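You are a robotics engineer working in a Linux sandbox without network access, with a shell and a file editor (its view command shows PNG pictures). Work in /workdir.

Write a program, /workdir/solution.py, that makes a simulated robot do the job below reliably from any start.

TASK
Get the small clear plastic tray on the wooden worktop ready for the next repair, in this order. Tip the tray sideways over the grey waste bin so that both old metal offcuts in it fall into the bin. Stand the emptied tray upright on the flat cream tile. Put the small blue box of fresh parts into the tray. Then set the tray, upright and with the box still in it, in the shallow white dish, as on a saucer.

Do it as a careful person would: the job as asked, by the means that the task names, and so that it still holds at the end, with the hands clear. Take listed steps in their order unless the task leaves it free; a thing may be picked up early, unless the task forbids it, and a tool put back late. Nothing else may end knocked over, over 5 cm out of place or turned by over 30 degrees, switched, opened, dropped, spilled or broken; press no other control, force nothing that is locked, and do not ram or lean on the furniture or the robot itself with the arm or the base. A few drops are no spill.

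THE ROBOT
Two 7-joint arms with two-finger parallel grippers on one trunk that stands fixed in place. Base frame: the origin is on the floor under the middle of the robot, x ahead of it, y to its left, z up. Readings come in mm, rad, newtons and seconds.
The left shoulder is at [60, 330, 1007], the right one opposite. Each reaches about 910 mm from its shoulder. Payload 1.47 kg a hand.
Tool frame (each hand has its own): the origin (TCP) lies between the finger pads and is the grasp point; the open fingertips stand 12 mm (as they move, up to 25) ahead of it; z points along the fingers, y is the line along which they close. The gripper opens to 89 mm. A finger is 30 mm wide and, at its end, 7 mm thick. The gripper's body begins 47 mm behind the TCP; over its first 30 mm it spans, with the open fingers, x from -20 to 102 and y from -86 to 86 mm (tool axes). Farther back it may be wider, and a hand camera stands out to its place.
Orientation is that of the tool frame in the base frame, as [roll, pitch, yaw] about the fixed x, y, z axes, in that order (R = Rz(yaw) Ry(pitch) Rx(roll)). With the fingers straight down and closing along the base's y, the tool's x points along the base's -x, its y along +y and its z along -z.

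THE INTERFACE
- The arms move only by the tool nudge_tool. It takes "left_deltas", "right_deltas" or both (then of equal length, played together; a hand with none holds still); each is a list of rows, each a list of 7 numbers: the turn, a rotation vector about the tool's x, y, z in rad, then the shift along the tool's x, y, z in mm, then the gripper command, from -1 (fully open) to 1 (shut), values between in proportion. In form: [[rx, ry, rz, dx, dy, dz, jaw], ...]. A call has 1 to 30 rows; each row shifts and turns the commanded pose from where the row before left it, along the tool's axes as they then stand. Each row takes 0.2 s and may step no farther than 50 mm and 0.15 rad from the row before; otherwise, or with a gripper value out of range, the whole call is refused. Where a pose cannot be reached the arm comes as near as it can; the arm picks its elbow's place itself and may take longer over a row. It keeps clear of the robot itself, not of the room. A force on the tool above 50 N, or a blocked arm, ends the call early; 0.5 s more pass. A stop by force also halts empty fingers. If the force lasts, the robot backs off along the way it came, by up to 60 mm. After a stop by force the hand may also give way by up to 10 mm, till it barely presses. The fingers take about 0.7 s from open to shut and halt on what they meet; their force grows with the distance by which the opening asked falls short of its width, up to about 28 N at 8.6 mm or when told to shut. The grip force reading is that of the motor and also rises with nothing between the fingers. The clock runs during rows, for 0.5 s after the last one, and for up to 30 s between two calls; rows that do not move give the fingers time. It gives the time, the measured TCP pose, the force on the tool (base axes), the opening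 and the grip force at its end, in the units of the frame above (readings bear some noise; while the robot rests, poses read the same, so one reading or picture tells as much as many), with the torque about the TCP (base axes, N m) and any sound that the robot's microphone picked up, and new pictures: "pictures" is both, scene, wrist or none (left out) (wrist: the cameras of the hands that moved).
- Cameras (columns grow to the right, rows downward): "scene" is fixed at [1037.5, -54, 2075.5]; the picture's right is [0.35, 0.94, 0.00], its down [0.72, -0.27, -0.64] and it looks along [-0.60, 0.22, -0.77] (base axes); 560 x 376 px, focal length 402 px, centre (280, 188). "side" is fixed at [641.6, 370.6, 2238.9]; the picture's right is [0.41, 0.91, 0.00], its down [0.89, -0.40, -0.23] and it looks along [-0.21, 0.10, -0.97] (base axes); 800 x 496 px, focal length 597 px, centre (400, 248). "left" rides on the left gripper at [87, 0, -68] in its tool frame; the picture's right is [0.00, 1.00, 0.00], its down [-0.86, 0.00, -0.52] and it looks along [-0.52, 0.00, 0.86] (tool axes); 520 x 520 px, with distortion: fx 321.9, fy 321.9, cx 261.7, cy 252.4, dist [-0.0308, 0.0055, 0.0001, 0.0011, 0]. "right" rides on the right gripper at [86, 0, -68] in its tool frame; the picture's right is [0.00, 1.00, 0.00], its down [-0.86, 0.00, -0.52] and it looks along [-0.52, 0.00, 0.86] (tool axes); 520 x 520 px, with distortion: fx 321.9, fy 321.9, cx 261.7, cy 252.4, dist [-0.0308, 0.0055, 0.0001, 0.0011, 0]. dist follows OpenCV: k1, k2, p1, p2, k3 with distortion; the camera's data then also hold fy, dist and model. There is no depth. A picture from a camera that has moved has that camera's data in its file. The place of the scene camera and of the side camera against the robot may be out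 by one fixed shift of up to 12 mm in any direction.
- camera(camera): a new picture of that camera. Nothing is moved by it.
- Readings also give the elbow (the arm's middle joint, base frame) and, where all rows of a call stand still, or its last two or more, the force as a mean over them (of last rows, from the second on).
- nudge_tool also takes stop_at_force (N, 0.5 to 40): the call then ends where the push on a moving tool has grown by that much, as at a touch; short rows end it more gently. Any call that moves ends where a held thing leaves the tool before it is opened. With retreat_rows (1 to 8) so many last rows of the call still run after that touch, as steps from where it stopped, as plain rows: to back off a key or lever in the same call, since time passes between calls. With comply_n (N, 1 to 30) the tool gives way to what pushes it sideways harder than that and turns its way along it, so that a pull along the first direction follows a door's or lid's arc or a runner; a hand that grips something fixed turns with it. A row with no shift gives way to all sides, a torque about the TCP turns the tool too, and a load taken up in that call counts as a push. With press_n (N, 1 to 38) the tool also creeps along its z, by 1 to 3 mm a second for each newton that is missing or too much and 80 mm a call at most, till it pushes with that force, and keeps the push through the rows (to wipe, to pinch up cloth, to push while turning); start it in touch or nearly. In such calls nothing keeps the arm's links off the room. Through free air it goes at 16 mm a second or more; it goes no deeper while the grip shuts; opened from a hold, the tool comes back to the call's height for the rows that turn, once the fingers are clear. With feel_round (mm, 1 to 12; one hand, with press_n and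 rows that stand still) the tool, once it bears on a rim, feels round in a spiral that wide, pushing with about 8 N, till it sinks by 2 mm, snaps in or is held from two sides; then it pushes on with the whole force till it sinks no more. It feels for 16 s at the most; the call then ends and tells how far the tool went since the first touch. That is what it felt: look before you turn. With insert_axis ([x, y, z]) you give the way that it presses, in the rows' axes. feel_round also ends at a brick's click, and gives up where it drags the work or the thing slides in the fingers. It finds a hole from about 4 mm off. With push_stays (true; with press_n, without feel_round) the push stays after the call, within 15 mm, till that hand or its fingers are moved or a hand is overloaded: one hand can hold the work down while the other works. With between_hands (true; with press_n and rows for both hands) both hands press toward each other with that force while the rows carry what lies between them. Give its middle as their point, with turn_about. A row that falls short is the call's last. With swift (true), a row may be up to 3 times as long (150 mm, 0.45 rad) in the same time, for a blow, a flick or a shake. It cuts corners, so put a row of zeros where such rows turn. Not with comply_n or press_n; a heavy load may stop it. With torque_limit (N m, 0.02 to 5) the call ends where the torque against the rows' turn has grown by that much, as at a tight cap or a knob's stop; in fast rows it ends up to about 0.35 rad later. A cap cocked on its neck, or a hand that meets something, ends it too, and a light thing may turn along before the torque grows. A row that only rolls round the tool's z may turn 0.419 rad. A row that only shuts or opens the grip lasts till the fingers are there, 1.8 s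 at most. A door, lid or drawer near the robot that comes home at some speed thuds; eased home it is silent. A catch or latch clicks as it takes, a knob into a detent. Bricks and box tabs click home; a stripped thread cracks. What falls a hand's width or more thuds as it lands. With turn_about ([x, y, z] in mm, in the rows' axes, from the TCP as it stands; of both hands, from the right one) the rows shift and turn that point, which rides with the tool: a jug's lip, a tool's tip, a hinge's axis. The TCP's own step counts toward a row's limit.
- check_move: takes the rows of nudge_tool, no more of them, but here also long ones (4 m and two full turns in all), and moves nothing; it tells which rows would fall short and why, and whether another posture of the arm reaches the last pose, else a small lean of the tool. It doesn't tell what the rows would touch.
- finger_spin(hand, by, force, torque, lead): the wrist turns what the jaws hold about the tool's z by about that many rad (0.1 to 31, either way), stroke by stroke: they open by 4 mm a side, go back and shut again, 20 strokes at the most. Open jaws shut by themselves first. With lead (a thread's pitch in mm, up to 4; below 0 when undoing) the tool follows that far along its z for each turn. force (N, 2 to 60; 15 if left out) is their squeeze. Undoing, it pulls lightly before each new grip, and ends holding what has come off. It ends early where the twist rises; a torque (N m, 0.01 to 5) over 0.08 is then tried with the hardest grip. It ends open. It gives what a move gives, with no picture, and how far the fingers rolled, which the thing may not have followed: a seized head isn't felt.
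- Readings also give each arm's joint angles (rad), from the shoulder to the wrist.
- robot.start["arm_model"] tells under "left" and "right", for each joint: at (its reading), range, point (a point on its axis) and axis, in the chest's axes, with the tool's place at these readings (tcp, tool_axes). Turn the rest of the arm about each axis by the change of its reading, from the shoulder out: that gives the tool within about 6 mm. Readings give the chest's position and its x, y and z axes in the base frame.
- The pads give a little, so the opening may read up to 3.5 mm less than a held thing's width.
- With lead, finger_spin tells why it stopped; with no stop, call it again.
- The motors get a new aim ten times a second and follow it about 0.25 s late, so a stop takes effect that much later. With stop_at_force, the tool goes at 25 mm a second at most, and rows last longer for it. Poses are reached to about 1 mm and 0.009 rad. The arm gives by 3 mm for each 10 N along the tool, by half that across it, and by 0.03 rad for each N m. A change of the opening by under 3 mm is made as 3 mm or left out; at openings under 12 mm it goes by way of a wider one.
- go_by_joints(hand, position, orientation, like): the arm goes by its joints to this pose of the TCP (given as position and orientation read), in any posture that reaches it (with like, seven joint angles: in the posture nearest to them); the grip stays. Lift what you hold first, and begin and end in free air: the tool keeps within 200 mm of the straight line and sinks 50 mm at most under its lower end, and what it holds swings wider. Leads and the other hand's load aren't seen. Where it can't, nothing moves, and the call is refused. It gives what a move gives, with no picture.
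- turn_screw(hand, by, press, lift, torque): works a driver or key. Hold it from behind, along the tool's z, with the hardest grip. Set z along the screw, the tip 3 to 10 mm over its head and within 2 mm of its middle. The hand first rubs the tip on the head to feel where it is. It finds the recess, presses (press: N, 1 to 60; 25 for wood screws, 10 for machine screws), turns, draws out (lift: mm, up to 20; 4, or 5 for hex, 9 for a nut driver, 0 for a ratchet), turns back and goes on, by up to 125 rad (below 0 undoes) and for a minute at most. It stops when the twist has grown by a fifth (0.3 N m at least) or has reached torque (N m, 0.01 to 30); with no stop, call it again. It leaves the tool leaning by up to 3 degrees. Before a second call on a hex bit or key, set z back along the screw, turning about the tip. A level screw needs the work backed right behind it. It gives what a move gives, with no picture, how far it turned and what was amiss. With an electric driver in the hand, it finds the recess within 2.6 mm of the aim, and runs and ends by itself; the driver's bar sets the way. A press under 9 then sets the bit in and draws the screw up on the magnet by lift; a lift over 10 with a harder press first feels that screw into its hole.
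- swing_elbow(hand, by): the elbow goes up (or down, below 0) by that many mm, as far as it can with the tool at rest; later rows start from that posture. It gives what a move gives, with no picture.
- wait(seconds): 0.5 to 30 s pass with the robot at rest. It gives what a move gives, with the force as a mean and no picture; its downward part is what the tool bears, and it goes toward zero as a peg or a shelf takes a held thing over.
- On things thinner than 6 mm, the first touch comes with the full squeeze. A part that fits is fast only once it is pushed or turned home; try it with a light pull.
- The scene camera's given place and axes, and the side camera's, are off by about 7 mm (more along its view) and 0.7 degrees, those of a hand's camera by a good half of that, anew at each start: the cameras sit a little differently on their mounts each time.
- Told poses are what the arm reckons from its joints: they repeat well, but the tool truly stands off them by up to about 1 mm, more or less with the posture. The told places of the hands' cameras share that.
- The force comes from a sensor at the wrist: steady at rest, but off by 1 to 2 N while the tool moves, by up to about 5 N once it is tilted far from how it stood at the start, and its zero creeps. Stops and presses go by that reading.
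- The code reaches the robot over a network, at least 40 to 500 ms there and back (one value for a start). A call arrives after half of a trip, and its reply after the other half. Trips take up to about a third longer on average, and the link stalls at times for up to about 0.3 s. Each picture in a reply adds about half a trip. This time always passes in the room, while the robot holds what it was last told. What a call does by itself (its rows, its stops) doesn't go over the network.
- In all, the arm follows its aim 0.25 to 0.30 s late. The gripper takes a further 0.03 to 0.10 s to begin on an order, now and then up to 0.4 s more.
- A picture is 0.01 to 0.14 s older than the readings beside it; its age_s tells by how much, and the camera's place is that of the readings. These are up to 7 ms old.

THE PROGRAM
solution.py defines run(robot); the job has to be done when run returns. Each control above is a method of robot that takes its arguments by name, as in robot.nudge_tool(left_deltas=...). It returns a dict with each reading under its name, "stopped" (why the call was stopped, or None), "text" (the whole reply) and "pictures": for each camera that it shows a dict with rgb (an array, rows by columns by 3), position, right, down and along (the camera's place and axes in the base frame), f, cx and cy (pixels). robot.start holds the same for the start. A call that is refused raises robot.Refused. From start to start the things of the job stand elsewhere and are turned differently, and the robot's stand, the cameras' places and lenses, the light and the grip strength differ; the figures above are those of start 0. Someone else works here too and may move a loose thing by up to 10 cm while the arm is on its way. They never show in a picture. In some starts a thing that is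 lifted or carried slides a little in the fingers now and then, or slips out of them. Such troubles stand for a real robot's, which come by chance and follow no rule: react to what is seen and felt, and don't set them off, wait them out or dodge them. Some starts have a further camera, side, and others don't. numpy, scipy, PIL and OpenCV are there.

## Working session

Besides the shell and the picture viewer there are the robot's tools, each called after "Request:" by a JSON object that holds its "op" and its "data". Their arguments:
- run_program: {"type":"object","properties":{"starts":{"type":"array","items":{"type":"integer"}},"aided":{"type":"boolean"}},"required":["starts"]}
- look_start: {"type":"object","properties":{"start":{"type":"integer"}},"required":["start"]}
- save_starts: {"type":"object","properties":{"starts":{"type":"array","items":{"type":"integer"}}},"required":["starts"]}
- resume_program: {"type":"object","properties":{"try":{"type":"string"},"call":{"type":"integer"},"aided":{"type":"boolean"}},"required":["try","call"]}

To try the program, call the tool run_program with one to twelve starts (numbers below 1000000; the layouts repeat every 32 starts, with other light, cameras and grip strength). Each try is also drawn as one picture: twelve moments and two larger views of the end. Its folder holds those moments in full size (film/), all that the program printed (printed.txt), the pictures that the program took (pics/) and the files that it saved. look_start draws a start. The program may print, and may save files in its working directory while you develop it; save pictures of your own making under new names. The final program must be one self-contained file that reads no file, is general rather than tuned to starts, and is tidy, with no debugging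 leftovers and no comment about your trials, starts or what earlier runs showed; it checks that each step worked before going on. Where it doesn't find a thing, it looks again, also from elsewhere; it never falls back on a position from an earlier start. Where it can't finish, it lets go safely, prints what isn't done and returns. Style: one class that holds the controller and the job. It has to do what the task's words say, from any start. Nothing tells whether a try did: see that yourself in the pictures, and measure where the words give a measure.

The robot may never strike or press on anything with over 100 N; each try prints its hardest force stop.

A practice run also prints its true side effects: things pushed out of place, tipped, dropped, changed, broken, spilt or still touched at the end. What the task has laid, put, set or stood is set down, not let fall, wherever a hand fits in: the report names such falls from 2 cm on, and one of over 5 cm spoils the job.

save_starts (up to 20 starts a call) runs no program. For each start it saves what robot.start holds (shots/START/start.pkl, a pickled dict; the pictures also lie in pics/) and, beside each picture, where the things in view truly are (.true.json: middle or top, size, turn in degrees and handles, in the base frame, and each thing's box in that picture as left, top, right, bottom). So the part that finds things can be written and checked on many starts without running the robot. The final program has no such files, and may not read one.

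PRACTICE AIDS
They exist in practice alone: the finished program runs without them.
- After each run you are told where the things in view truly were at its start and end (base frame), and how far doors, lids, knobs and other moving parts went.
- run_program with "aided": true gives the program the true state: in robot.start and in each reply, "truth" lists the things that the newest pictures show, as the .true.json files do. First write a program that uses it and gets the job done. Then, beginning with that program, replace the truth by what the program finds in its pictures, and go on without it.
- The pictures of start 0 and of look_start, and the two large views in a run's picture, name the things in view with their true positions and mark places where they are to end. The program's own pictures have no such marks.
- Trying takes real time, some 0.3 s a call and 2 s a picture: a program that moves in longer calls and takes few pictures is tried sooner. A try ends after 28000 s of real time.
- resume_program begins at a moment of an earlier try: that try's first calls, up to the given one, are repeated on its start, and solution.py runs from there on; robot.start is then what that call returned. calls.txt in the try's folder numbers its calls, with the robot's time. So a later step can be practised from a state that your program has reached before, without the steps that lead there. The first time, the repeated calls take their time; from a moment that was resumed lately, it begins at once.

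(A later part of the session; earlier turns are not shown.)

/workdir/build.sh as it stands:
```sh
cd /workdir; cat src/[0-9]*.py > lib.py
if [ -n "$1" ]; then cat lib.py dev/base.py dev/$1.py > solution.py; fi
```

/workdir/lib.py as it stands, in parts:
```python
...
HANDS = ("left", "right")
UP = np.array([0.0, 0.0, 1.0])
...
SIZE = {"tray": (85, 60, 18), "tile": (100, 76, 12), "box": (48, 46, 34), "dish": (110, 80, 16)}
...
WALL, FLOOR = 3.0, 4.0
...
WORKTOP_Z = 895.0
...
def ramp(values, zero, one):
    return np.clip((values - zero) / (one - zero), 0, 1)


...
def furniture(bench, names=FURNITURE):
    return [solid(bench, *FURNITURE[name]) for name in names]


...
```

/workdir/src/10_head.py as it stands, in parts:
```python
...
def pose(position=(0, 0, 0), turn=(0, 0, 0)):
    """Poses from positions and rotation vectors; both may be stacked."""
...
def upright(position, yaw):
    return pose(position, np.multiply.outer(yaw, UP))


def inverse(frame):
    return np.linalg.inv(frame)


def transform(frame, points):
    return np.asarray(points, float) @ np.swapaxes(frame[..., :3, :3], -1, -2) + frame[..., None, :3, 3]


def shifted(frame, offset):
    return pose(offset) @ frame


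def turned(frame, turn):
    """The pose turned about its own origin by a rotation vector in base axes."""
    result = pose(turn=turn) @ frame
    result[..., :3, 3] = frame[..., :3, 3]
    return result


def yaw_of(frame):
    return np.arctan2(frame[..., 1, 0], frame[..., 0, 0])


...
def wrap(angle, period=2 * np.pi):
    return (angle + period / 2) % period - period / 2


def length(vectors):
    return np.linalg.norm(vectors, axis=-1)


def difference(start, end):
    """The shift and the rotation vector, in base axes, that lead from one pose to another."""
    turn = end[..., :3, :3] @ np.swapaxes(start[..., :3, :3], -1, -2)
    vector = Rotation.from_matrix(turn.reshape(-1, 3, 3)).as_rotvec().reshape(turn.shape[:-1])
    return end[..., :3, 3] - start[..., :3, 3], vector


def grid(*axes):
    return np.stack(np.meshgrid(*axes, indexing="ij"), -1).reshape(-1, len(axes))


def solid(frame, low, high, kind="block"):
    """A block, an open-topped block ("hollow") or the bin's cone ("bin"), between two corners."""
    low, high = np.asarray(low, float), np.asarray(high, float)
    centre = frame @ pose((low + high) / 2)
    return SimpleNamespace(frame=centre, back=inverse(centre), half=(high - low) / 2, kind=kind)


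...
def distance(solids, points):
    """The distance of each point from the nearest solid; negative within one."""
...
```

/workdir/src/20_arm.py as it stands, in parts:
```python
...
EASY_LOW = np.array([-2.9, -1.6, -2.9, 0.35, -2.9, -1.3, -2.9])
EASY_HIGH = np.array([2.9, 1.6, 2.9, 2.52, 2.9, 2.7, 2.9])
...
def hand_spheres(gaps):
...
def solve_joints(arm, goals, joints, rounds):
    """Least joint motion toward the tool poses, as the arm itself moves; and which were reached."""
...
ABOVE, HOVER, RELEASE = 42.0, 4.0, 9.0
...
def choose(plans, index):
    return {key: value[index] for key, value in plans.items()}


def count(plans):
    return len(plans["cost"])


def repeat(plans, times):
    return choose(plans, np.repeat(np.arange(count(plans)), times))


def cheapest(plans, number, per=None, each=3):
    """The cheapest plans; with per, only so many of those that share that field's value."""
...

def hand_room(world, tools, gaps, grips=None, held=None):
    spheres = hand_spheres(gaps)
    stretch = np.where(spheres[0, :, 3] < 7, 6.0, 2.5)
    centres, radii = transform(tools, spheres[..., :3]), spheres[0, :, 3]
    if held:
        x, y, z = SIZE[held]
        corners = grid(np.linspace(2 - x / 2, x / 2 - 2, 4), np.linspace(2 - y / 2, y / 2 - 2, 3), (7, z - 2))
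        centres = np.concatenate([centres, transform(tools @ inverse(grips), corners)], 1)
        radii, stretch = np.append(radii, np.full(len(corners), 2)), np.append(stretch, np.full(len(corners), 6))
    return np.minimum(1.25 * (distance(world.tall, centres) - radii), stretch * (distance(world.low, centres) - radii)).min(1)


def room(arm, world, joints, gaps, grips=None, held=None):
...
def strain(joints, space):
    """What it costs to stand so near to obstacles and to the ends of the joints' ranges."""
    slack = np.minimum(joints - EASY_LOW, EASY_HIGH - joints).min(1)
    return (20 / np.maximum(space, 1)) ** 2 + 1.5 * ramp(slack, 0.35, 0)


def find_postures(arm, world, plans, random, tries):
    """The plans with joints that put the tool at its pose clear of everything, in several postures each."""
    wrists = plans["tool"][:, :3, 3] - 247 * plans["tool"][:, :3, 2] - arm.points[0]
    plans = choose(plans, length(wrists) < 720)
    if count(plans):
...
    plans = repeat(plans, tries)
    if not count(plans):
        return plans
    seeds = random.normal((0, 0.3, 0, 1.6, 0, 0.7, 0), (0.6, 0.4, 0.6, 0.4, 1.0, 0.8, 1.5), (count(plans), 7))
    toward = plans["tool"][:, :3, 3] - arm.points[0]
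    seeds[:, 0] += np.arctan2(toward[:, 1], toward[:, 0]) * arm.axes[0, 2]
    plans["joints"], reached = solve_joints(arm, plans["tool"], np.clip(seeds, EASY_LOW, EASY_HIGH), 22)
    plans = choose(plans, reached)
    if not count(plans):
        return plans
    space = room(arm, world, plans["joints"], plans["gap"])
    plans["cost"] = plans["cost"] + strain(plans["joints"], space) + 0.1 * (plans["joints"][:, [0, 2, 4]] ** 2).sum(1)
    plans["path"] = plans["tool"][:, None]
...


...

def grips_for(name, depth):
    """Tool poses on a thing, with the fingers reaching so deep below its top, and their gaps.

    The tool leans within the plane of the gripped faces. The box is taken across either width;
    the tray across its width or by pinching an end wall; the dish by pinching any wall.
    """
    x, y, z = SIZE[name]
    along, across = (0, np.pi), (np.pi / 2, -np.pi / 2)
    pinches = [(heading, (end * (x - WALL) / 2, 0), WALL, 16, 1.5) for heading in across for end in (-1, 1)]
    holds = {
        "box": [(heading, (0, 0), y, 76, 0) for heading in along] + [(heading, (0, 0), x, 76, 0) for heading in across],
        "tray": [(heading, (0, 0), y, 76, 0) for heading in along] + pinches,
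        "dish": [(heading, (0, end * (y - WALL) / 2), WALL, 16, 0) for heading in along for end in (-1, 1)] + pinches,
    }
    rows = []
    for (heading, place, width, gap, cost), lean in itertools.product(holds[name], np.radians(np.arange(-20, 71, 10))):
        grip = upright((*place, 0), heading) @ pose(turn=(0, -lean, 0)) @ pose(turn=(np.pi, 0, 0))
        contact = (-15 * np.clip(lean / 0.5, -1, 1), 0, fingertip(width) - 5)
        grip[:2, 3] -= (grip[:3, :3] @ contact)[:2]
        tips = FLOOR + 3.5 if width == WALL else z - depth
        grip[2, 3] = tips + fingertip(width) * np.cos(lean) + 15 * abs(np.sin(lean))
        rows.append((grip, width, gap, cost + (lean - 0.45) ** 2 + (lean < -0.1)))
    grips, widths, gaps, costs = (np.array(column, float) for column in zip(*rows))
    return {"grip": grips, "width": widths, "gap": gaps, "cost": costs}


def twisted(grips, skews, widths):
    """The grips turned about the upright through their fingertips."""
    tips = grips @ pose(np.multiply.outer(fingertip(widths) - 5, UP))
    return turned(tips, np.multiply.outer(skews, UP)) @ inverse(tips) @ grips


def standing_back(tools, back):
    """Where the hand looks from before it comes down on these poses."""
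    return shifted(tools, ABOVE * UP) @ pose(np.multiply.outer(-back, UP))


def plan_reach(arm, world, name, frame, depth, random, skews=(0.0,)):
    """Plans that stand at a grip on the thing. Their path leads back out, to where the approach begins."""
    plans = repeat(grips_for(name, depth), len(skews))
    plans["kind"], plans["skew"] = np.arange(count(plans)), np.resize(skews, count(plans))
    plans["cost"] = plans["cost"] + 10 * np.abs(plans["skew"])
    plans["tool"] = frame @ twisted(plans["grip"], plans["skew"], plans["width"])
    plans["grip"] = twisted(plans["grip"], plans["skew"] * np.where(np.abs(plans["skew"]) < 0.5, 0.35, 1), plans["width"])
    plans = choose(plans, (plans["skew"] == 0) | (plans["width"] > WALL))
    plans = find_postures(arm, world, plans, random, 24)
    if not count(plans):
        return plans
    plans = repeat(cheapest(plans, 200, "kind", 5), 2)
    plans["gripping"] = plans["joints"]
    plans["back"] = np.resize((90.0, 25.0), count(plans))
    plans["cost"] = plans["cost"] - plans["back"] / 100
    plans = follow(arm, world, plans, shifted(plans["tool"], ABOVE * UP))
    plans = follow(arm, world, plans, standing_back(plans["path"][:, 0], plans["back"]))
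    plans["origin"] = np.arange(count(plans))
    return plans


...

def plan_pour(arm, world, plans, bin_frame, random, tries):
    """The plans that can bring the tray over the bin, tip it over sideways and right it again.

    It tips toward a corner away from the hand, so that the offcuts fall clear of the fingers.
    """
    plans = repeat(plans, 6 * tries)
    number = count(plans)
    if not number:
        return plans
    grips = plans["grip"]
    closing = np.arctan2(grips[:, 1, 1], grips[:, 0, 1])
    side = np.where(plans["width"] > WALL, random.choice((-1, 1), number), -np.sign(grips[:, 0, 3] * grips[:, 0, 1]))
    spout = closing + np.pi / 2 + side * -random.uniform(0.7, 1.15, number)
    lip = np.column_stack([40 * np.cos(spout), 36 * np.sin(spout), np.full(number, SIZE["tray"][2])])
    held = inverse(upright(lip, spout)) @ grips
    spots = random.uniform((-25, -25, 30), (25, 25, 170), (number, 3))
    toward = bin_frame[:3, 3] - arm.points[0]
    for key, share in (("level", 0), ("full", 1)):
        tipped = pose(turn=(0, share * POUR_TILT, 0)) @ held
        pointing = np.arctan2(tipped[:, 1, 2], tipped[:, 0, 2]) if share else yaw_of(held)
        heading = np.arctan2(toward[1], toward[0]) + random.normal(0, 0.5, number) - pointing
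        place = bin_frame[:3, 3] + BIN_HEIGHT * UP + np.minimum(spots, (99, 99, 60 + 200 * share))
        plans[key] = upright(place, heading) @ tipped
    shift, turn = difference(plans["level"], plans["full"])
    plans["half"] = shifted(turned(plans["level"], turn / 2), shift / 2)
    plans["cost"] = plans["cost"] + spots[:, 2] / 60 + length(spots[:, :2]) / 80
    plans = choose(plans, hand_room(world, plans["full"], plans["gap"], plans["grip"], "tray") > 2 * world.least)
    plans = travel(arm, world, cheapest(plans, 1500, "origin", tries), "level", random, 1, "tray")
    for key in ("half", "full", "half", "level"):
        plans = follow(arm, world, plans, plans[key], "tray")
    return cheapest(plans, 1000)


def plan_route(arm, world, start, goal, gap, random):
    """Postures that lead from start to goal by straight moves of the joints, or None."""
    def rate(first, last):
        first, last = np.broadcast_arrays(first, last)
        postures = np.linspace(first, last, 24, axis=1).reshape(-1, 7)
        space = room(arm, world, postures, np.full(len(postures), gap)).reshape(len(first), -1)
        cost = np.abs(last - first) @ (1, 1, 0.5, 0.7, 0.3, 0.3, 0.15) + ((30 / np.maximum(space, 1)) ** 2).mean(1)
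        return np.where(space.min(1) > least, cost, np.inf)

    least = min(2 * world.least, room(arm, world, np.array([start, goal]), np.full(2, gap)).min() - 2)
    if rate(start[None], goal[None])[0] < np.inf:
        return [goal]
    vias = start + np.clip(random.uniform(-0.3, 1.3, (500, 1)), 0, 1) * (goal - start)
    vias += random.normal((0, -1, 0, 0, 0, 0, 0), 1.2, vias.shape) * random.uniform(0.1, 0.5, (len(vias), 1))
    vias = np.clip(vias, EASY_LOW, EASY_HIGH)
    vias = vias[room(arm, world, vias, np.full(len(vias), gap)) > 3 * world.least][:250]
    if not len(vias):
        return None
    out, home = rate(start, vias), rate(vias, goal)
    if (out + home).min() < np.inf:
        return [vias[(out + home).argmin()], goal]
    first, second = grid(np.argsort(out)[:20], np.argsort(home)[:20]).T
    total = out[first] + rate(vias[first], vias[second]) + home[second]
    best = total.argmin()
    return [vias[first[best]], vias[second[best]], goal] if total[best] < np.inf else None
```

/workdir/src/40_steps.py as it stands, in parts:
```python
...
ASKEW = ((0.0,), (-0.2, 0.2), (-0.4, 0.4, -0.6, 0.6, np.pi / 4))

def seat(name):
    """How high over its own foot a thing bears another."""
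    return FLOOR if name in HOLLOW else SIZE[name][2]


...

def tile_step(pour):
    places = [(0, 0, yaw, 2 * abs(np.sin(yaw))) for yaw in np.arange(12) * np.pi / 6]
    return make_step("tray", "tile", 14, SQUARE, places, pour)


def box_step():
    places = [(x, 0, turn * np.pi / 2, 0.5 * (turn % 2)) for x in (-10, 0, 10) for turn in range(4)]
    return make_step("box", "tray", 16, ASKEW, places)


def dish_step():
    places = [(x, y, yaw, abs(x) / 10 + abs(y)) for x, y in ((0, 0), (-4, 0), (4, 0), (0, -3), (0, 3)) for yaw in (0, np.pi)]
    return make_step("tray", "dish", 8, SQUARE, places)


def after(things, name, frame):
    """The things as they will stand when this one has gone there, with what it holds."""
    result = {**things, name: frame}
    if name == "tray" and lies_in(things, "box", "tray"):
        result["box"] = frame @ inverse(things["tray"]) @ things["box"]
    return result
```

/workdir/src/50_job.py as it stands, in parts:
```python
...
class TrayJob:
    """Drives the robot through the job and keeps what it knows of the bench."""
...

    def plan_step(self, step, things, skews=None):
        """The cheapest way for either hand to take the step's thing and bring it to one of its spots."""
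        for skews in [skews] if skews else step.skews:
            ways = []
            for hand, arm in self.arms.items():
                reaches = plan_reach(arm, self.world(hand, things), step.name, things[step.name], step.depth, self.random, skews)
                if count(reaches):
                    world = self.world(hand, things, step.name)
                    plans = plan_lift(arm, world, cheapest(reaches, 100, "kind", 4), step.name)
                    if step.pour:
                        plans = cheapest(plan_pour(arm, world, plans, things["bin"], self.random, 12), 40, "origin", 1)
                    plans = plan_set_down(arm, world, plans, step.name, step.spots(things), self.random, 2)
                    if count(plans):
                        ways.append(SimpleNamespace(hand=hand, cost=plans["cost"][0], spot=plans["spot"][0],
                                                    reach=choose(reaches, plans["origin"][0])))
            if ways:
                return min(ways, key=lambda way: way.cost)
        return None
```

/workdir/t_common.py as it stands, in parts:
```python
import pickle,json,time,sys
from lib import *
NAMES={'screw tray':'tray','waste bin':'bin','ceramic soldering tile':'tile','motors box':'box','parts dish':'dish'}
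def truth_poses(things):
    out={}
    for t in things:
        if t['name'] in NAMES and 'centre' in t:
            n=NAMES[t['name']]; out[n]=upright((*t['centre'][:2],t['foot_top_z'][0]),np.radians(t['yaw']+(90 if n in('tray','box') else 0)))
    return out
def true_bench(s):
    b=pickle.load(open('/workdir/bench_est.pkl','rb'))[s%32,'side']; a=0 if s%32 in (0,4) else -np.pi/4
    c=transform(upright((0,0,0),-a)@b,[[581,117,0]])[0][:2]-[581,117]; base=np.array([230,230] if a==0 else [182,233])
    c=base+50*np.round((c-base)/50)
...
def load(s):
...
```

View /workdir/view/plans.png

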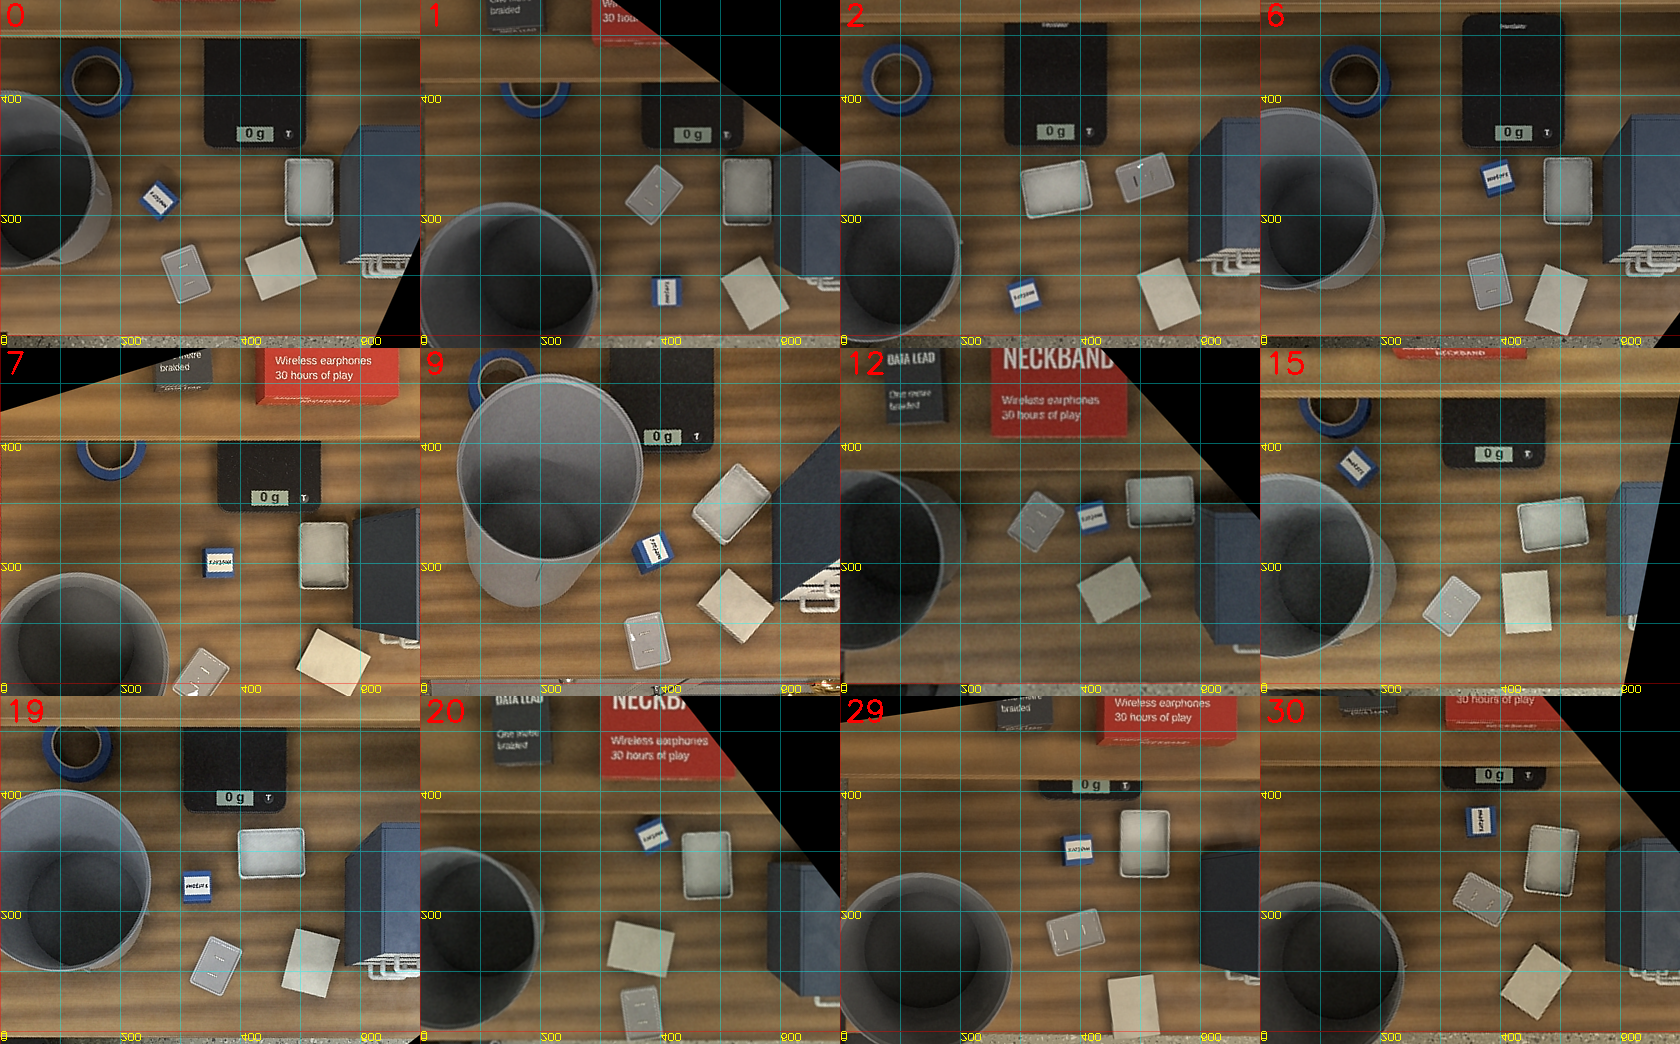

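```bash
cd /workdir; sed -i 's/^    print(desc(j.plan_step(dish_step().*/    for k in (0,2,4):\n      for x in (-10,10):\n        fr=tile_step(0).spots(th)[k][0]; print(desc(j.plan_step(dish_step(),{**th,"tray":fr,"box":fr@pose((x,0,4))})))/' t_dbg.py; python t_dbg.py 0 6 12 | cut -c1-220
```

```text
== 0
74 > 74; 74 > 68; 32 > 32; 32 > 32;        none        
164 > 162; 162 > 122; 62 > 62; 62 > 62; 8 > 7; 7 > 0; 
 end reach 7 hand room [ 36. 111. 111.] room [-39.  -4.  -4.] kinds {(3, 40)}
       none        
118 > 106; 106 > 89; 44 > 44; 44 > 43;        none        
178 > 170; 170 > 127; 67 > 67; 67 > 65; 16 > 8; 8 > 0; 
 end reach 8 hand room [ 36.  89. 111.] room [-39.   2.   6.] kinds {(3, 40), (3, 50)}
       none        
138 > 130; 130 > 106; 51 > 51; 51 > 51; 16 > 5; 5 > 0; 
 end reach 5 hand room [ 77. 111. 111.] room [-40.  -5.  -5.] kinds {(3, 40), (3, 50)}
       none        
96 > 84; 84 > 76; 34 > 34; 34 > 33; 16 > 14; 14 > 0; 
 end reach 14 hand room [ 51.  67. 111.] room [-42. -33.  -6.] kinds {(3, 40), (3, 50)}
       none        
== 6
220 > 210; 210 > 175; 80 > 80; 80 > 80; 8 > 2; 2 > 0; 
 end reach 2 hand room [37. 37. 37.] room [-17. -17. -17.] kinds {(3, 50)}
       none        
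140 > 140; 140 > 120; 56 > 56; 56 > 56;        none        
200 > 180; 180 > 132; 64 > 64; 64 > 64; 8 > 7; 7 > 0; 
 end reach 7 hand room [37. 37. 37.] room [-28. -28. -24.] kinds {(3, 50)}
       none        
10 > 8; 8 > 8; 4 > 4; 4 > 0; 
 end reach 0 hand room [85. 85. 85.] room [6. 8. 8.] kinds {(3, 50)}
220 > 200; 200 > 140; 64 > 64; 64 > 64;        none        
14 > 12; 12 > 11; 5 > 5; 5 > 5; 150 > 150; 150 > 135; 60 > 60; 60 > 60; 8 > 6; 6 > 0; 
 end reach 6 hand room [37. 37. 37.] room [-28. -26. -25.] kinds {(3, 50)}
       none        
12 > 12; 12 > 9; 7 > 7; 7 > 6; 190 > 190; 190 > 165; 68 > 68; 68 > 68;        none        
== 12
34 > 22; 22 > 22; 12 > 12; 12 > 12; 40 > 2; 2 > 0; 
 end reach 2 hand room [5. 7. 9.] room [-46. -44. -43.] kinds {(60, 70)}
200 > 200; 200 > 170; 72 > 72; 72 > 72;        none        
32 > 30; 30 > 30; 12 > 12; 12 > 12; 40 > 2; 2 > 0; 
 end reach 2 hand room [5. 7. 9.] room [-46. -44. -43.] kinds {(60, 70)}
150 > 130; 130 > 95; 40 > 40; 40 > 40;        none        
8 > 4; 4 > 1; 1 > 1; 1 > 0; 
 end reach 1 hand room [112. 112. 112.] room [6. 6. 6.] kinds {(3, 50)}
200 > 200; 200 > 160; 68 > 68; 68 > 68;        none        
150 > 130; 130 > 110; 44 > 44; 44 > 44;        none        
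182 > 180; 180 > 50; 20 > 20; 20 > 20;        none        
20 > 20; 20 > 20; 8 > 8; 8 > 4; 184 > 180; 180 > 49; 20 > 20; 20 > 20;        none        
```

```bash
cd /workdir; python - <<'EOF'
s=open('/workdir/src/20_arm.py').read()
a=s.index('def plan_reach'); b=s.index('def plan_pour')
s=s[:a]+'''def skewed(grips, skews):
    """Each grip on a thing's two sides at each of these angles. Closing takes up most of a small angle."""
    grips = repeat(grips, len(skews))
    skews = np.resize(skews, count(grips))
    grips["open"] = twisted(grips["grip"], skews, grips["width"])
    grips["grip"] = twisted(grips["grip"], skews * np.where(np.abs(skews) < 0.5, 0.35, 1), grips["width"])
    grips["cost"], grips["kind"] = grips["cost"] + 8 * np.abs(skews), np.arange(len(skews))
    return choose(grips, (skews == 0) | (grips["width"] > WALL))


def plan_ends(arm, world, plans, name, spots):
    """Each plan with each of the spots, (pose, cost), at which its hand could let the thing go."""
    plans = repeat(plans, len(spots))
    plans["spot"] = np.arange(count(plans)) % len(spots)
    frames, costs = (np.array(column)[plans["spot"]] for column in zip(*spots))
    plans["end"], plans["cost"] = shifted(frames @ plans["grip"], HOVER * UP), plans["cost"] + costs
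    plans = choose(plans, in_range(arm, plans["end"]))
    return choose(plans, hand_room(world, plans["end"], plans["width"] + RELEASE, plans["grip"], name) > world.least)


def plan_reach(arm, world, grips, frame, random):
    """Plans that stand at a grip on the thing. Their path leads back out, to where the approach begins."""
    plans = find_postures(arm, world, {**grips, "tool": frame @ grips["open"]}, random)
    plans = repeat(promising(plans, 150, random), 2)
    plans["gripping"] = plans["joints"]
    plans["origin"], plans["back"] = np.arange(count(plans)) // 2, np.resize((90.0, 25.0), count(plans))
    plans["cost"] = plans["cost"] - plans["back"] / 100
    plans = follow(arm, world, plans, shifted(plans["tool"], ABOVE * UP))
    plans = follow(arm, world, plans, standing_back(frame @ plans["open"], plans["back"]))
    plans = cheapest(plans, 150, "origin", 1)
    return {**plans, "origin": np.arange(count(plans))}


def plan_lift(arm, world, reaches, name):
    """The same plans with the thing gripped and lifted."""
    plans = {**reaches, "joints": reaches["gripping"], "tool": reaches["path"][:, 0], "gap": reaches["width"],
             "path": reaches["path"][:, :1]}
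    plans = follow(arm, world, plans, shifted(plans["tool"], ABOVE * UP))
    return follow(arm, world, plans, shifted(plans["tool"], 30 * UP), name)


def plan_set_down(arm, world, plans, name, spots, random, budget):
    """The plans that can carry the held thing to one of the spots and lower it there."""
    plans = promising(plan_ends(arm, world, plans, name, spots), budget, random)
    plans = repeat(plans, min(budget // max(count(plans), 1), 100))
    back = random.choice((110.0, 110.0, 70.0, 30.0), count(plans))
    plans["look"], plans["cost"] = standing_back(plans["end"], back), plans["cost"] - back / 100
    plans = travel(arm, world, plans, "look", random, name)
    plans = follow(arm, world, plans, shifted(plans["end"], ABOVE * UP), name)
    return cheapest(follow(arm, world, plans, plans["end"], name), budget)


'''+s[b:]
a=s.index('def plan_pour'); b=s.index('def plan_route')
t=s[a:b]
t=t.replace("random, tries):","random, budget):").replace('''    plans = repeat(plans, 6 * tries)
    number = count(plans)
    if not number:
        return plans
    grips = plans["grip"]
''','''    plans = repeat(plans, 4 * budget // max(count(plans), 1))
    number, grips = count(plans), plans["grip"]
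''').replace('cheapest(plans, 1500, "origin", tries), "level", random, 1, "tray")','promising(plans, budget, random), "level", random, "tray")').replace("cheapest(plans, 1000)","cheapest(plans, budget)")
t=t.replace('''    plans = choose(plans, hand_room(world, plans["full"]''','''    plans = choose(plans, in_range(arm, plans["level"]) & in_range(arm, plans["full"]))
    plans = choose(plans, hand_room(world, plans["full"]''')
s=s[:a]+t+s[b:]
a=s.index('def find_postures'); b=s.index('def grips_for')
s=s[:a]+'''def in_range(arm, tools):
    return length(tools[:, :3, 3] - 247 * tools[:, :3, 2] - arm.points[0]) < 720


def find_postures(arm, world, plans, random):
    """The plans with joints that put the tool at its pose clear of everything, in several postures each."""
    plans = choose(plans, in_range(arm, plans["tool"]))
    plans = choose(plans, hand_room(world, plans["tool"], plans["gap"]) > world.least)
    plans = repeat(plans, min(700 // max(count(plans), 1) + 6, 60))
    seeds = random.normal((0, 0.3, 0, 1.6, 0, 0.7, 0), (0.6, 0.4, 0.6, 0.4, 1.0, 0.8, 1.5), (count(plans), 7))
    toward = plans["tool"][:, :3, 3] - arm.points[0]
    seeds[:, 0] += np.arctan2(toward[:, 1], toward[:, 0]) * arm.axes[0, 2]
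    plans["joints"], reached = solve_joints(arm, plans["tool"], np.clip(seeds, EASY_LOW, EASY_HIGH), 22)
    plans = choose(plans, reached)
    space = room(arm, world, plans["joints"], plans["gap"])
    plans["cost"] = plans["cost"] + strain(plans["joints"], space) + 0.1 * (plans["joints"][:, [0, 2, 4]] ** 2).sum(1)
    plans["path"] = plans["tool"][:, None]
    return choose(plans, space > world.least)


def follow(arm, world, plans, goals, held=None):
    """The plans that can go on straight to their goal poses, as they stand there."""
    goals = np.broadcast_to(goals, plans["tool"].shape)
    shift, turn = difference(plans["tool"], goals)
    steps = np.ceil(np.maximum(length(shift) / 22, length(turn) / 0.1) + 1e-6)
    joints, worst = plans["joints"].copy(), np.zeros(count(plans))
    alive = np.ones(count(plans), bool)
    for step in itertools.count(1):
        on = np.flatnonzero(alive & (steps >= step))
        if not len(on):
            break
        share = (step / steps[on])[:, None]
        tools = shifted(turned(plans["tool"][on], share * turn[on]), share * shift[on])
        moved, reached = solve_joints(arm, tools, joints[on], 3)
        space = room(arm, world, moved, plans["gap"][on], plans["grip"][on], held)
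        jump = np.abs(moved - joints[on]).max(1)
        worst[on] = np.maximum(worst[on], strain(moved, space) + 3 * ramp(jump, 0.15, 0.4))
        alive[on], joints[on] = reached & (space > world.least) & (jump < 0.4), moved
    cost = plans["cost"] + 0.5 * worst + 0.01 * steps
    path = np.concatenate([plans["path"], goals[:, None]], 1)
    return choose({**plans, "joints": joints, "tool": goals, "cost": cost, "path": path}, alive)


def travel(arm, world, plans, key, random, held):
    """The plans that can reach the poses in their field key over a random point, level with the higher end."""
    shift, turn = difference(plans["tool"], plans[key])
    share = np.clip(0.5 - shift[:, 2:] / 200 + random.normal(0, 0.2, (count(plans), 1)), 0, 1)
    spread = random.choice((0, 30, 70), (count(plans), 1))
    offset = share * shift + spread * random.normal(0, 1, shift.shape)
    offset[:, 2] = np.maximum(shift[:, 2], 0) + spread[:, 0] * random.uniform(0, 1, count(plans))
    plans = follow(arm, world, plans, shifted(turned(plans["tool"], share * turn), offset), held)
    return follow(arm, world, plans, plans[key], held)


'''+s[b:]
s=s.replace('''def hand_room(''','''def promising(plans, number, random):
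    """A draw of so many plans that favours the cheap ones but keeps their variety."""
    return choose(plans, np.argsort(plans["cost"] - random.gumbel(0, 1.5, count(plans)))[:number])


def hand_room(''')
s=s.replace('''    spheres = hand_spheres(gaps)
    stretch = np.where(spheres[0, :, 3] < 7, 6.0, 2.5)
    centres, radii = transform(tools, spheres[..., :3]), spheres[0, :, 3]
''','''    centres, radii = transform(tools, hand_spheres(gaps)[..., :3]), hand_spheres([0])[0, :, 3]
    stretch = np.where(radii < 7, 6.0, 2.5)
''')
open('/workdir/src/20_arm.py','w').write(s)

s=open('/workdir/src/50_job.py').read()
a=s.index('    def plan_step')
s=s[:a]+'''    def plan_step(self, step, things, least=10.0):
        """The cheapest way for either hand to do the step, with the least cost for each of its spots; or None."""
        spots, ways = step.spots(things), []
        costs = np.full(len(spots), np.inf)
        for skews in step.skews:
            for hand, arm in self.arms.items():
                world = self.world(hand, things, step.name, least)
                grips = skewed(grips_for(step.name, step.depth), skews)
                grips = choose(grips, np.isin(grips["kind"], plan_ends(arm, world, grips, step.name, spots)["kind"]))
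                reaches = plan_reach(arm, self.world(hand, things, None, least), grips, things[step.name], self.random)
                plans = plan_lift(arm, world, reaches, step.name)
                if step.pour:
                    plans = cheapest(plan_pour(arm, world, plans, things["bin"], self.random, 900), 40, "origin", 1)
                plans = plan_set_down(arm, world, plans, step.name, spots, self.random, 500)
                np.minimum.at(costs, plans["spot"], plans["cost"])
                if count(plans):
                    ways.append(SimpleNamespace(hand=hand, cost=plans["cost"][0], costs=costs,
                                                reach=choose(reaches, plans["origin"][0])))
            if ways:
                return min(ways, key=lambda way: way.cost)
        return None

    def cost_of(self, step, things):
        way = self.plan_step(step, things)
        return way.cost if way else HOPELESS

    def dish_costs(self, things):
        """What it will cost to bring the tray into the dish from each of its places on the tile."""
        backward = tile_step(depth=DISH_DEPTH)
        backward.places = [(*place[:3], 0) for place in backward.places]
        rest = {name: frame for name, frame in things.items() if name not in ("dish", "box")}
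        way = self.plan_step(backward, {**rest, "tray": things["dish"] @ pose((FLOOR + HOVER) * UP)})
        return np.minimum(way.costs.reshape(2, -1).min(0), HOPELESS) if way else np.full(6, HOPELESS)

    def plan_shift(self, name, rate):
        """A step that moves a thing to a free place where rate(things) is low; or None."""
        frame = self.things[name]
        reach, turn = DISH_SHIFT if name == "dish" else (300, np.pi)
        offsets = self.random.uniform(-1, 1, (300, 3)) * (reach, reach, turn)
        offsets = offsets[length(offsets[:, :2]) < reach]
        frames = upright((offsets + frame[:3, 3]) * (1, 1, 0) + WORKTOP_Z * UP, yaw_of(frame) + offsets[:, 2])
        world, (x, y, _) = self.world(HANDS[0], self.things, name), SIZE[name]
        feet = transform(frames, grid(np.linspace(-x, x, 7) / 2, np.linspace(-y, y, 5) / 2, [8]))
        free = distance(world.tall + [body for body in world.low if body.half[0] < 500], feet).min(1) > reach / 15
        free &= distance(furniture(self.bench, ["cupboard"]), feet - 200 * UP).max(1) < -10
        step = shift_step(name, [(spot, 0) for spot in frames[free][:60]])
        way = self.plan_step(step, self.things) if free.any() else None
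        good = []
        for index in np.argsort(way.costs)[:min(np.isfinite(way.costs).sum(), 25)] if way else ():
            spot = frames[free][index]
            cost = rate(after(self.things, name, spot))
            good += [(spot, cost)] * bool(cost < HOPELESS)
            if sum(cost < EASY for _, cost in good) >= 4:
                break
        return shift_step(name, good) if good else None
'''
open('/workdir/src/50_job.py','w').write(s)
s=open('/workdir/src/40_steps.py').read()
s=s.replace('''def tile_step(pour):''','''def shift_step(name, spots):
    depth = {"tray": 14, "box": 18, "dish": 0}[name]
    return SimpleNamespace(name=name, host=None, depth=depth, skews=ASKEW, spots=lambda things: spots, pour=False)


def tile_step(pour=False, depth=14):''').replace('"tile", 14,','"tile", depth,').replace('"dish", 8,','"dish", DISH_DEPTH,')
s=s.replace('''

def seat(name)''','''EASY, HOPELESS = 5.0, 30.0
# The fingers hold the tray this shallowly to stay over the dish's rim.
DISH_DEPTH = 8
# How far the dish may be moved and turned to make room for the hand.
DISH_SHIFT = (38, np.radians(22))


def seat(name)''')
open('/workdir/src/40_steps.py','w').write(s)
EOF
sh build.sh; cat > t_plan.py <<'EOF'
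from t_common import *
class Fake: pass
def job(s):
    d,th,b=load(s); r=Fake(); r.start=d; j=TrayJob(r); j.bench=b; j.things=th; j.clutter=[solid(b,(110,380,0),(240,490,25))]
    return j
def desc(w):
    if not w: return '       none        '
    r=w.reach; sk=np.degrees(wrap(yaw_of(r['open']),np.pi/2)); return f"{w.hand[0]} w{r['width']:2.0f} l{np.degrees(np.arcsin(r['grip'][2,0])):3.0f} s{sk:3.0f} c{w.cost:4.1f}"
def shift(j,name,rate):
    st=j.plan_shift(name,rate)
    if not st: return f'[no shift {name}] '
    w=j.plan_step(st,j.things)
    if not w: return f'[no way shift {name}] '
    f,c=st.spots(0)[w.costs.argmin()]; d=inverse(j.bench)@f; e=inverse(j.bench)@j.things[name]; j.things=after(j.things,name,f)
    return f'[shift {name} {desc(w)} by {(d-e)[:2,3].round()} {np.degrees(wrap(yaw_of(d)-yaw_of(e))):.0f} ->{c:.1f}] '
if __name__=='__main__':
  for s in [int(a) for a in sys.argv[1:]] or range(31):
    j=job(s); t=time.time(); line=f'{s:2d} '
    dc=j.dish_costs(j.things); line+=f'dc {dc.min():4.1f} '
    if dc.min()>8: line+=shift(j,'dish',lambda th:j.dish_costs(th).min()); dc=j.dish_costs(j.things)
    st=tile_step(True); st.places=[(*p[:3],p[3]+dc[i%6]) for i,p in enumerate(st.places)]
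    w=j.plan_step(st,j.things)
    if not w: line+=shift(j,'tray',lambda th:j.cost_of(st,th)); w=j.plan_step(st,j.things)
    line+='pour '+desc(w)
    if w:
        j.things=after(j.things,'tray',st.spots(j.things)[w.costs.argmin()][0])
        st=box_step(); oc=[j.cost_of(dish_step(),{**j.things,'box':j.things['tray']@pose((x,0,4))}) for x in (-10,0,10)]
        st.places=[(*p[:3],p[3]+oc[i//4]) for i,p in enumerate(st.places)]
        w=j.plan_step(st,j.things)
        if not w: line+=shift(j,'box',lambda th:j.cost_of(st,th)); w=j.plan_step(st,j.things)
        line+=' | box '+desc(w)
        if w:
            j.things=after(j.things,'box',st.spots(j.things)[w.costs.argmin()][0]); line+=' | dish '+desc(j.plan_step(dish_step(),j.things))
    print(line,f'{time.time()-t:.0f}s',flush=True)
EOF
python t_plan.py 3 && (python t_plan.py $(seq 0 2 30) > /tmp/a.txt &  python t_plan.py $(seq 1 2 29) > /tmp/b.txt; wait); sort -n /tmp/a.txt /tmp/b.txt
```

```text
 3 dc  1.2 pour r w60 l 50 s  0 c 3.6 | box r w46 l 20 s  0 c 1.6 | dish r w 3 l 40 s  0 c 1.7 5s
 0 dc  4.3 pour l w60 l 20 s  0 c13.6 | box l w48 l 50 s  0 c 8.6 | dish        none         3s
 1 dc 30.0 [no shift dish] pour r w 3 l 60 s  0 c36.8 | box r w48 l 50 s  0 c29.5 | dish        none         2s
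 2 dc  1.4 [no shift tray] pour        none         1s
 3 dc  1.2 pour r w60 l 50 s  0 c 3.6 | box r w46 l 20 s  0 c 1.6 | dish r w 3 l 40 s  0 c 1.7 5s
 4 dc  0.3 pour l w 3 l 50 s  0 c16.5 | box l w46 l 20 s  0 c 6.3 | dish        none         3s
 5 dc  0.2 pour r w60 l 40 s  0 c 3.9 | box r w48 l 50 s  0 c-0.8 | dish r w60 l 40 s  0 c-0.0 5s
 6 dc 30.0 [shift dish r w 3 l 40 s  0 c-0.0 by [-32. -19.] -21 ->-0.4] pour r w60 l 50 s  0 c 2.0 | box r w46 l 40 s  0 c-1.6 | dish r w60 l 40 s  0 c-0.6 8s
 7 dc 30.0 [shift dish r w 3 l 50 s  0 c 2.1 by [-34.   6.] -19 ->0.6] pour r w 3 l 60 s  0 c 6.3 | box r w46 l 40 s  0 c 1.1 | dish r w60 l 50 s  0 c 1.7 8s
 8 dc -0.8 pour r w 3 l 40 s  0 c 2.8 | box r w48 l 70 s-11 c 5.8 | dish r w60 l 30 s  0 c-0.8 4s
 9 dc  0.6 pour r w60 l 40 s  0 c 5.2 | box r w48 l 50 s  0 c 0.1 | dish r w60 l 50 s  0 c 0.4 6s
10 dc  0.9 pour r w60 l 40 s  0 c 3.7 | box r w48 l 70 s  0 c 3.5 | dish r w 3 l 40 s  0 c 1.6 6s
11 dc  0.1 pour r w 3 l 40 s  0 c 3.9 | box r w48 l 70 s  0 c 0.5 | dish r w60 l 50 s  0 c-0.1 5s
12 dc  2.4 pour r w 3 l 40 s  0 c 6.8 | box r w46 l 30 s  0 c29.0 | dish        none         3s
13 dc  0.0 pour r w60 l 20 s  0 c 2.9 | box r w48 l 40 s 11 c 2.0 | dish r w60 l 40 s  0 c-0.4 5s
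14 dc  1.8 pour r w 3 l 50 s  0 c 6.7 | box l w46 l 60 s  0 c43.4 | dish        none         3s
15 dc  1.0 pour r w 3 l 50 s  0 c 6.6[no shift box]  | box        none         3s
16 dc  4.1 pour r w60 l 60 s  0 c 8.4 | box r w48 l 50 s  0 c 6.4 | dish r w 3 l 50 s  0 c 5.6 5s
17 dc -1.2 pour r w60 l 30 s  0 c 1.5 | box r w48 l 30 s  0 c-1.8 | dish r w60 l 30 s  0 c-0.8 6s
18 dc  2.3 pour r w60 l 50 s  0 c 5.8 | box r w48 l 40 s  0 c 2.3 | dish r w 3 l 40 s  0 c 2.9 4s
19 dc  1.4 pour r w 3 l 40 s  0 c 6.5 | box r w46 l 60 s 11 c 5.9 | dish r w 3 l 40 s  0 c 2.2 4s
20 dc  2.2 pour r w60 l 40 s  0 c 6.3 | box r w46 l 50 s-11 c 1.1 | dish r w60 l 50 s  0 c 0.3 6s
21 dc  0.9 pour r w 3 l 50 s  0 c 5.4 | box r w46 l 40 s  0 c 0.6 | dish r w 3 l 40 s  0 c 1.6 4s
22 dc  1.1 pour r w60 l 40 s  0 c 3.7 | box r w48 l 60 s  0 c 1.6 | dish r w 3 l 40 s  0 c 1.8 7s
23 dc  1.2 pour r w60 l 40 s  0 c 4.3 | box r w48 l 60 s  0 c 2.2 | dish r w 3 l 40 s  0 c 2.0 4s
24 dc  1.3 pour r w60 l 40 s  0 c 4.1 | box r w46 l 30 s  0 c-0.8 | dish r w60 l 60 s  0 c 0.1 6s
25 dc  2.9 pour r w60 l 50 s  0 c 7.0 | box r w46 l 30 s  0 c 4.9 | dish r w 3 l 50 s  0 c 5.8 4s
26 dc  2.6 pour r w 3 l 40 s  0 c 6.3 | box r w48 l 50 s-11 c 3.0 | dish r w60 l 60 s  0 c 0.9 4s
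27 dc  1.0 pour r w60 l 40 s  0 c 3.7 | box r w46 l 40 s  0 c 1.0 | dish r w 3 l 40 s  0 c 1.7 4s
28 dc  0.9 pour r w 3 l 50 s  0 c 5.8 | box r w48 l 50 s  0 c 1.0 | dish r w 3 l 40 s  0 c 1.6 6s
29 dc  4.8 pour r w 3 l 40 s  0 c 8.8 | box r w46 l 40 s  0 c-0.1 | dish r w60 l 60 s  0 c 0.6 4s
30 dc  2.3 pour r w 3 l 50 s  0 c 9.0 | box r w48 l 50 s  0 c 0.7 | dish r w60 l 50 s  0 c 0.2 5s
```

```bash
cd /workdir; cat > t_dbg.py <<'EOF'
from t_plan import *
import lib
f0=lib.follow
def f(arm,w,p,g,held=None):
    r=f0(arm,w,p,g,held)
    if count(p): print(arm.hand[0],count(p),'>',count(r),end='; ')
    if count(p) and not count(r):
        g=np.broadcast_to(g,p['tool'].shape)
        jj,ok=solve_joints(arm,g,p['joints'],30)
        print('\n end reach',ok.sum(),'hand room',np.percentile(hand_room(w,g,p['gap'],p['grip'],held),[0,50,100]).round(),'room',np.percentile(room(arm,w,jj,p['gap'],p['grip'],held),[0,50,100]).round(), 'kinds',{(int(a),int(b)) for a,b in zip(p['width'],np.degrees(np.arcsin(p['grip'][:,2,0])).round())})
    return r
if __name__=='__main__':
  for s in [int(a) for a in sys.argv[1:]]:
    j=job(s); th=j.things; dc=j.dish_costs(th); print('==',s,dc.round(1))
    for k in np.argsort(dc)[:3]:
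      fr=tile_step(0).spots(th)[k][0]
      print('nobox',desc(j.plan_step(dish_step(),{**{n:f for n,f in th.items() if n!='box'},"tray":fr})), [desc(j.plan_step(dish_step(),{**th,"tray":fr,"box":fr@pose((x,0,4))})) for x in (-10,10)])
EOF
python t_dbg.py 0 4 12 14
```

```text
== 0 [30.  30.  10.   4.3  5.2  7. ]
nobox        none         ['       none        ', 'l w 3 l 50 s  0 c10.9']
nobox        none         ['       none        ', 'l w 3 l 40 s  0 c 8.8']
nobox        none         ['       none        ', '       none        ']
== 4 [0.3 1.  9.9 9.  8.  0.6]
nobox l w60 l 30 s  0 c 0.2 ['l w60 l 60 s  0 c 0.7', 'l w60 l 60 s  0 c 0.4']
nobox l w60 l 50 s  0 c 0.7 ['l w60 l 30 s  0 c 0.3', 'l w60 l 50 s  0 c 1.0']
nobox l w60 l 40 s  0 c 0.6 ['l w60 l 60 s  0 c 0.6', 'l w60 l 30 s  0 c 0.1']
== 12 [2.7 3.4 4.2 2.8 2.4 2.5]
nobox        none         ['       none        ', '       none        ']
nobox        none         ['       none        ', '       none        ']
nobox        none         ['       none        ', '       none        ']
== 14 [ 4.1  1.8  1.8 30.  30.  30. ]
nobox r w 3 l 50 s  0 c 3.8 ['       none        ', 'r w 3 l 40 s  0 c 4.2']
nobox r w 3 l 50 s  0 c 3.7 ['       none        ', 'r w 3 l 40 s  0 c 3.9']
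nobox        none         ['       none        ', '       none        ']
```

```bash
cd /workdir; cat > /tmp/d.py <<'EOF'
import sys; sys.path.insert(0,'/workdir')
from t_dbg import *
lib.follow=f
for s in (12,0):
    j=job(s); th=j.things; fr=tile_step(0).spots(th)[4][0]
    print(desc(j.plan_step(dish_step(),{**{n:f for n,f in th.items() if n!='box'},"tray":fr})))
    h='left' if s==0 else 'right'; a=j.arms[h]; w=j.world(h,th,'tray'); g=skewed(grips_for('tray',8),(0.,))
    e=plan_ends(a,w,g,'tray',dish_step().spots(th)); print(list(zip(e['width'],np.degrees(np.arcsin(e['grip'][:,2,0])).round(),e['spot'],np.degrees(yaw_of(e['end'])).round())))
EOF
python /tmp/d.py | sed 's/np.float64//g; s/np.int64//g'
```

```text
       none        
[]
l 300 > 298; l 298 > 297; l 149 > 149; l 149 > 149; l 447 > 236; l 236 > 1; l 1 > 1; l 1 > 1; l w 3 l 60 s  0 c 6.7
[((3.0), (-20.0), (4), (180.0)), ((3.0), (40.0), (3), (-0.0)), ((3.0), (50.0), (3), (-0.0)), ((3.0), (60.0), (3), (-0.0)), ((3.0), (70.0), (3), (-0.0)), ((3.0), (-20.0), (2), (180.0)), ((3.0), (40.0), (5), (-0.0)), ((3.0), (50.0), (5), (-0.0)), ((3.0), (60.0), (5), (-0.0)), ((3.0), (70.0), (5), (-0.0)), ((3.0), (-20.0), (3), (180.0)), ((3.0), (40.0), (4), (0.0)), ((3.0), (50.0), (4), (0.0)), ((3.0), (60.0), (4), (0.0)), ((3.0), (70.0), (4), (-0.0)), ((3.0), (-20.0), (5), (180.0)), ((3.0), (40.0), (2), (0.0)), ((3.0), (50.0), (2), (0.0)), ((3.0), (60.0), (2), (0.0)), ((3.0), (70.0), (2), (-0.0))]
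```

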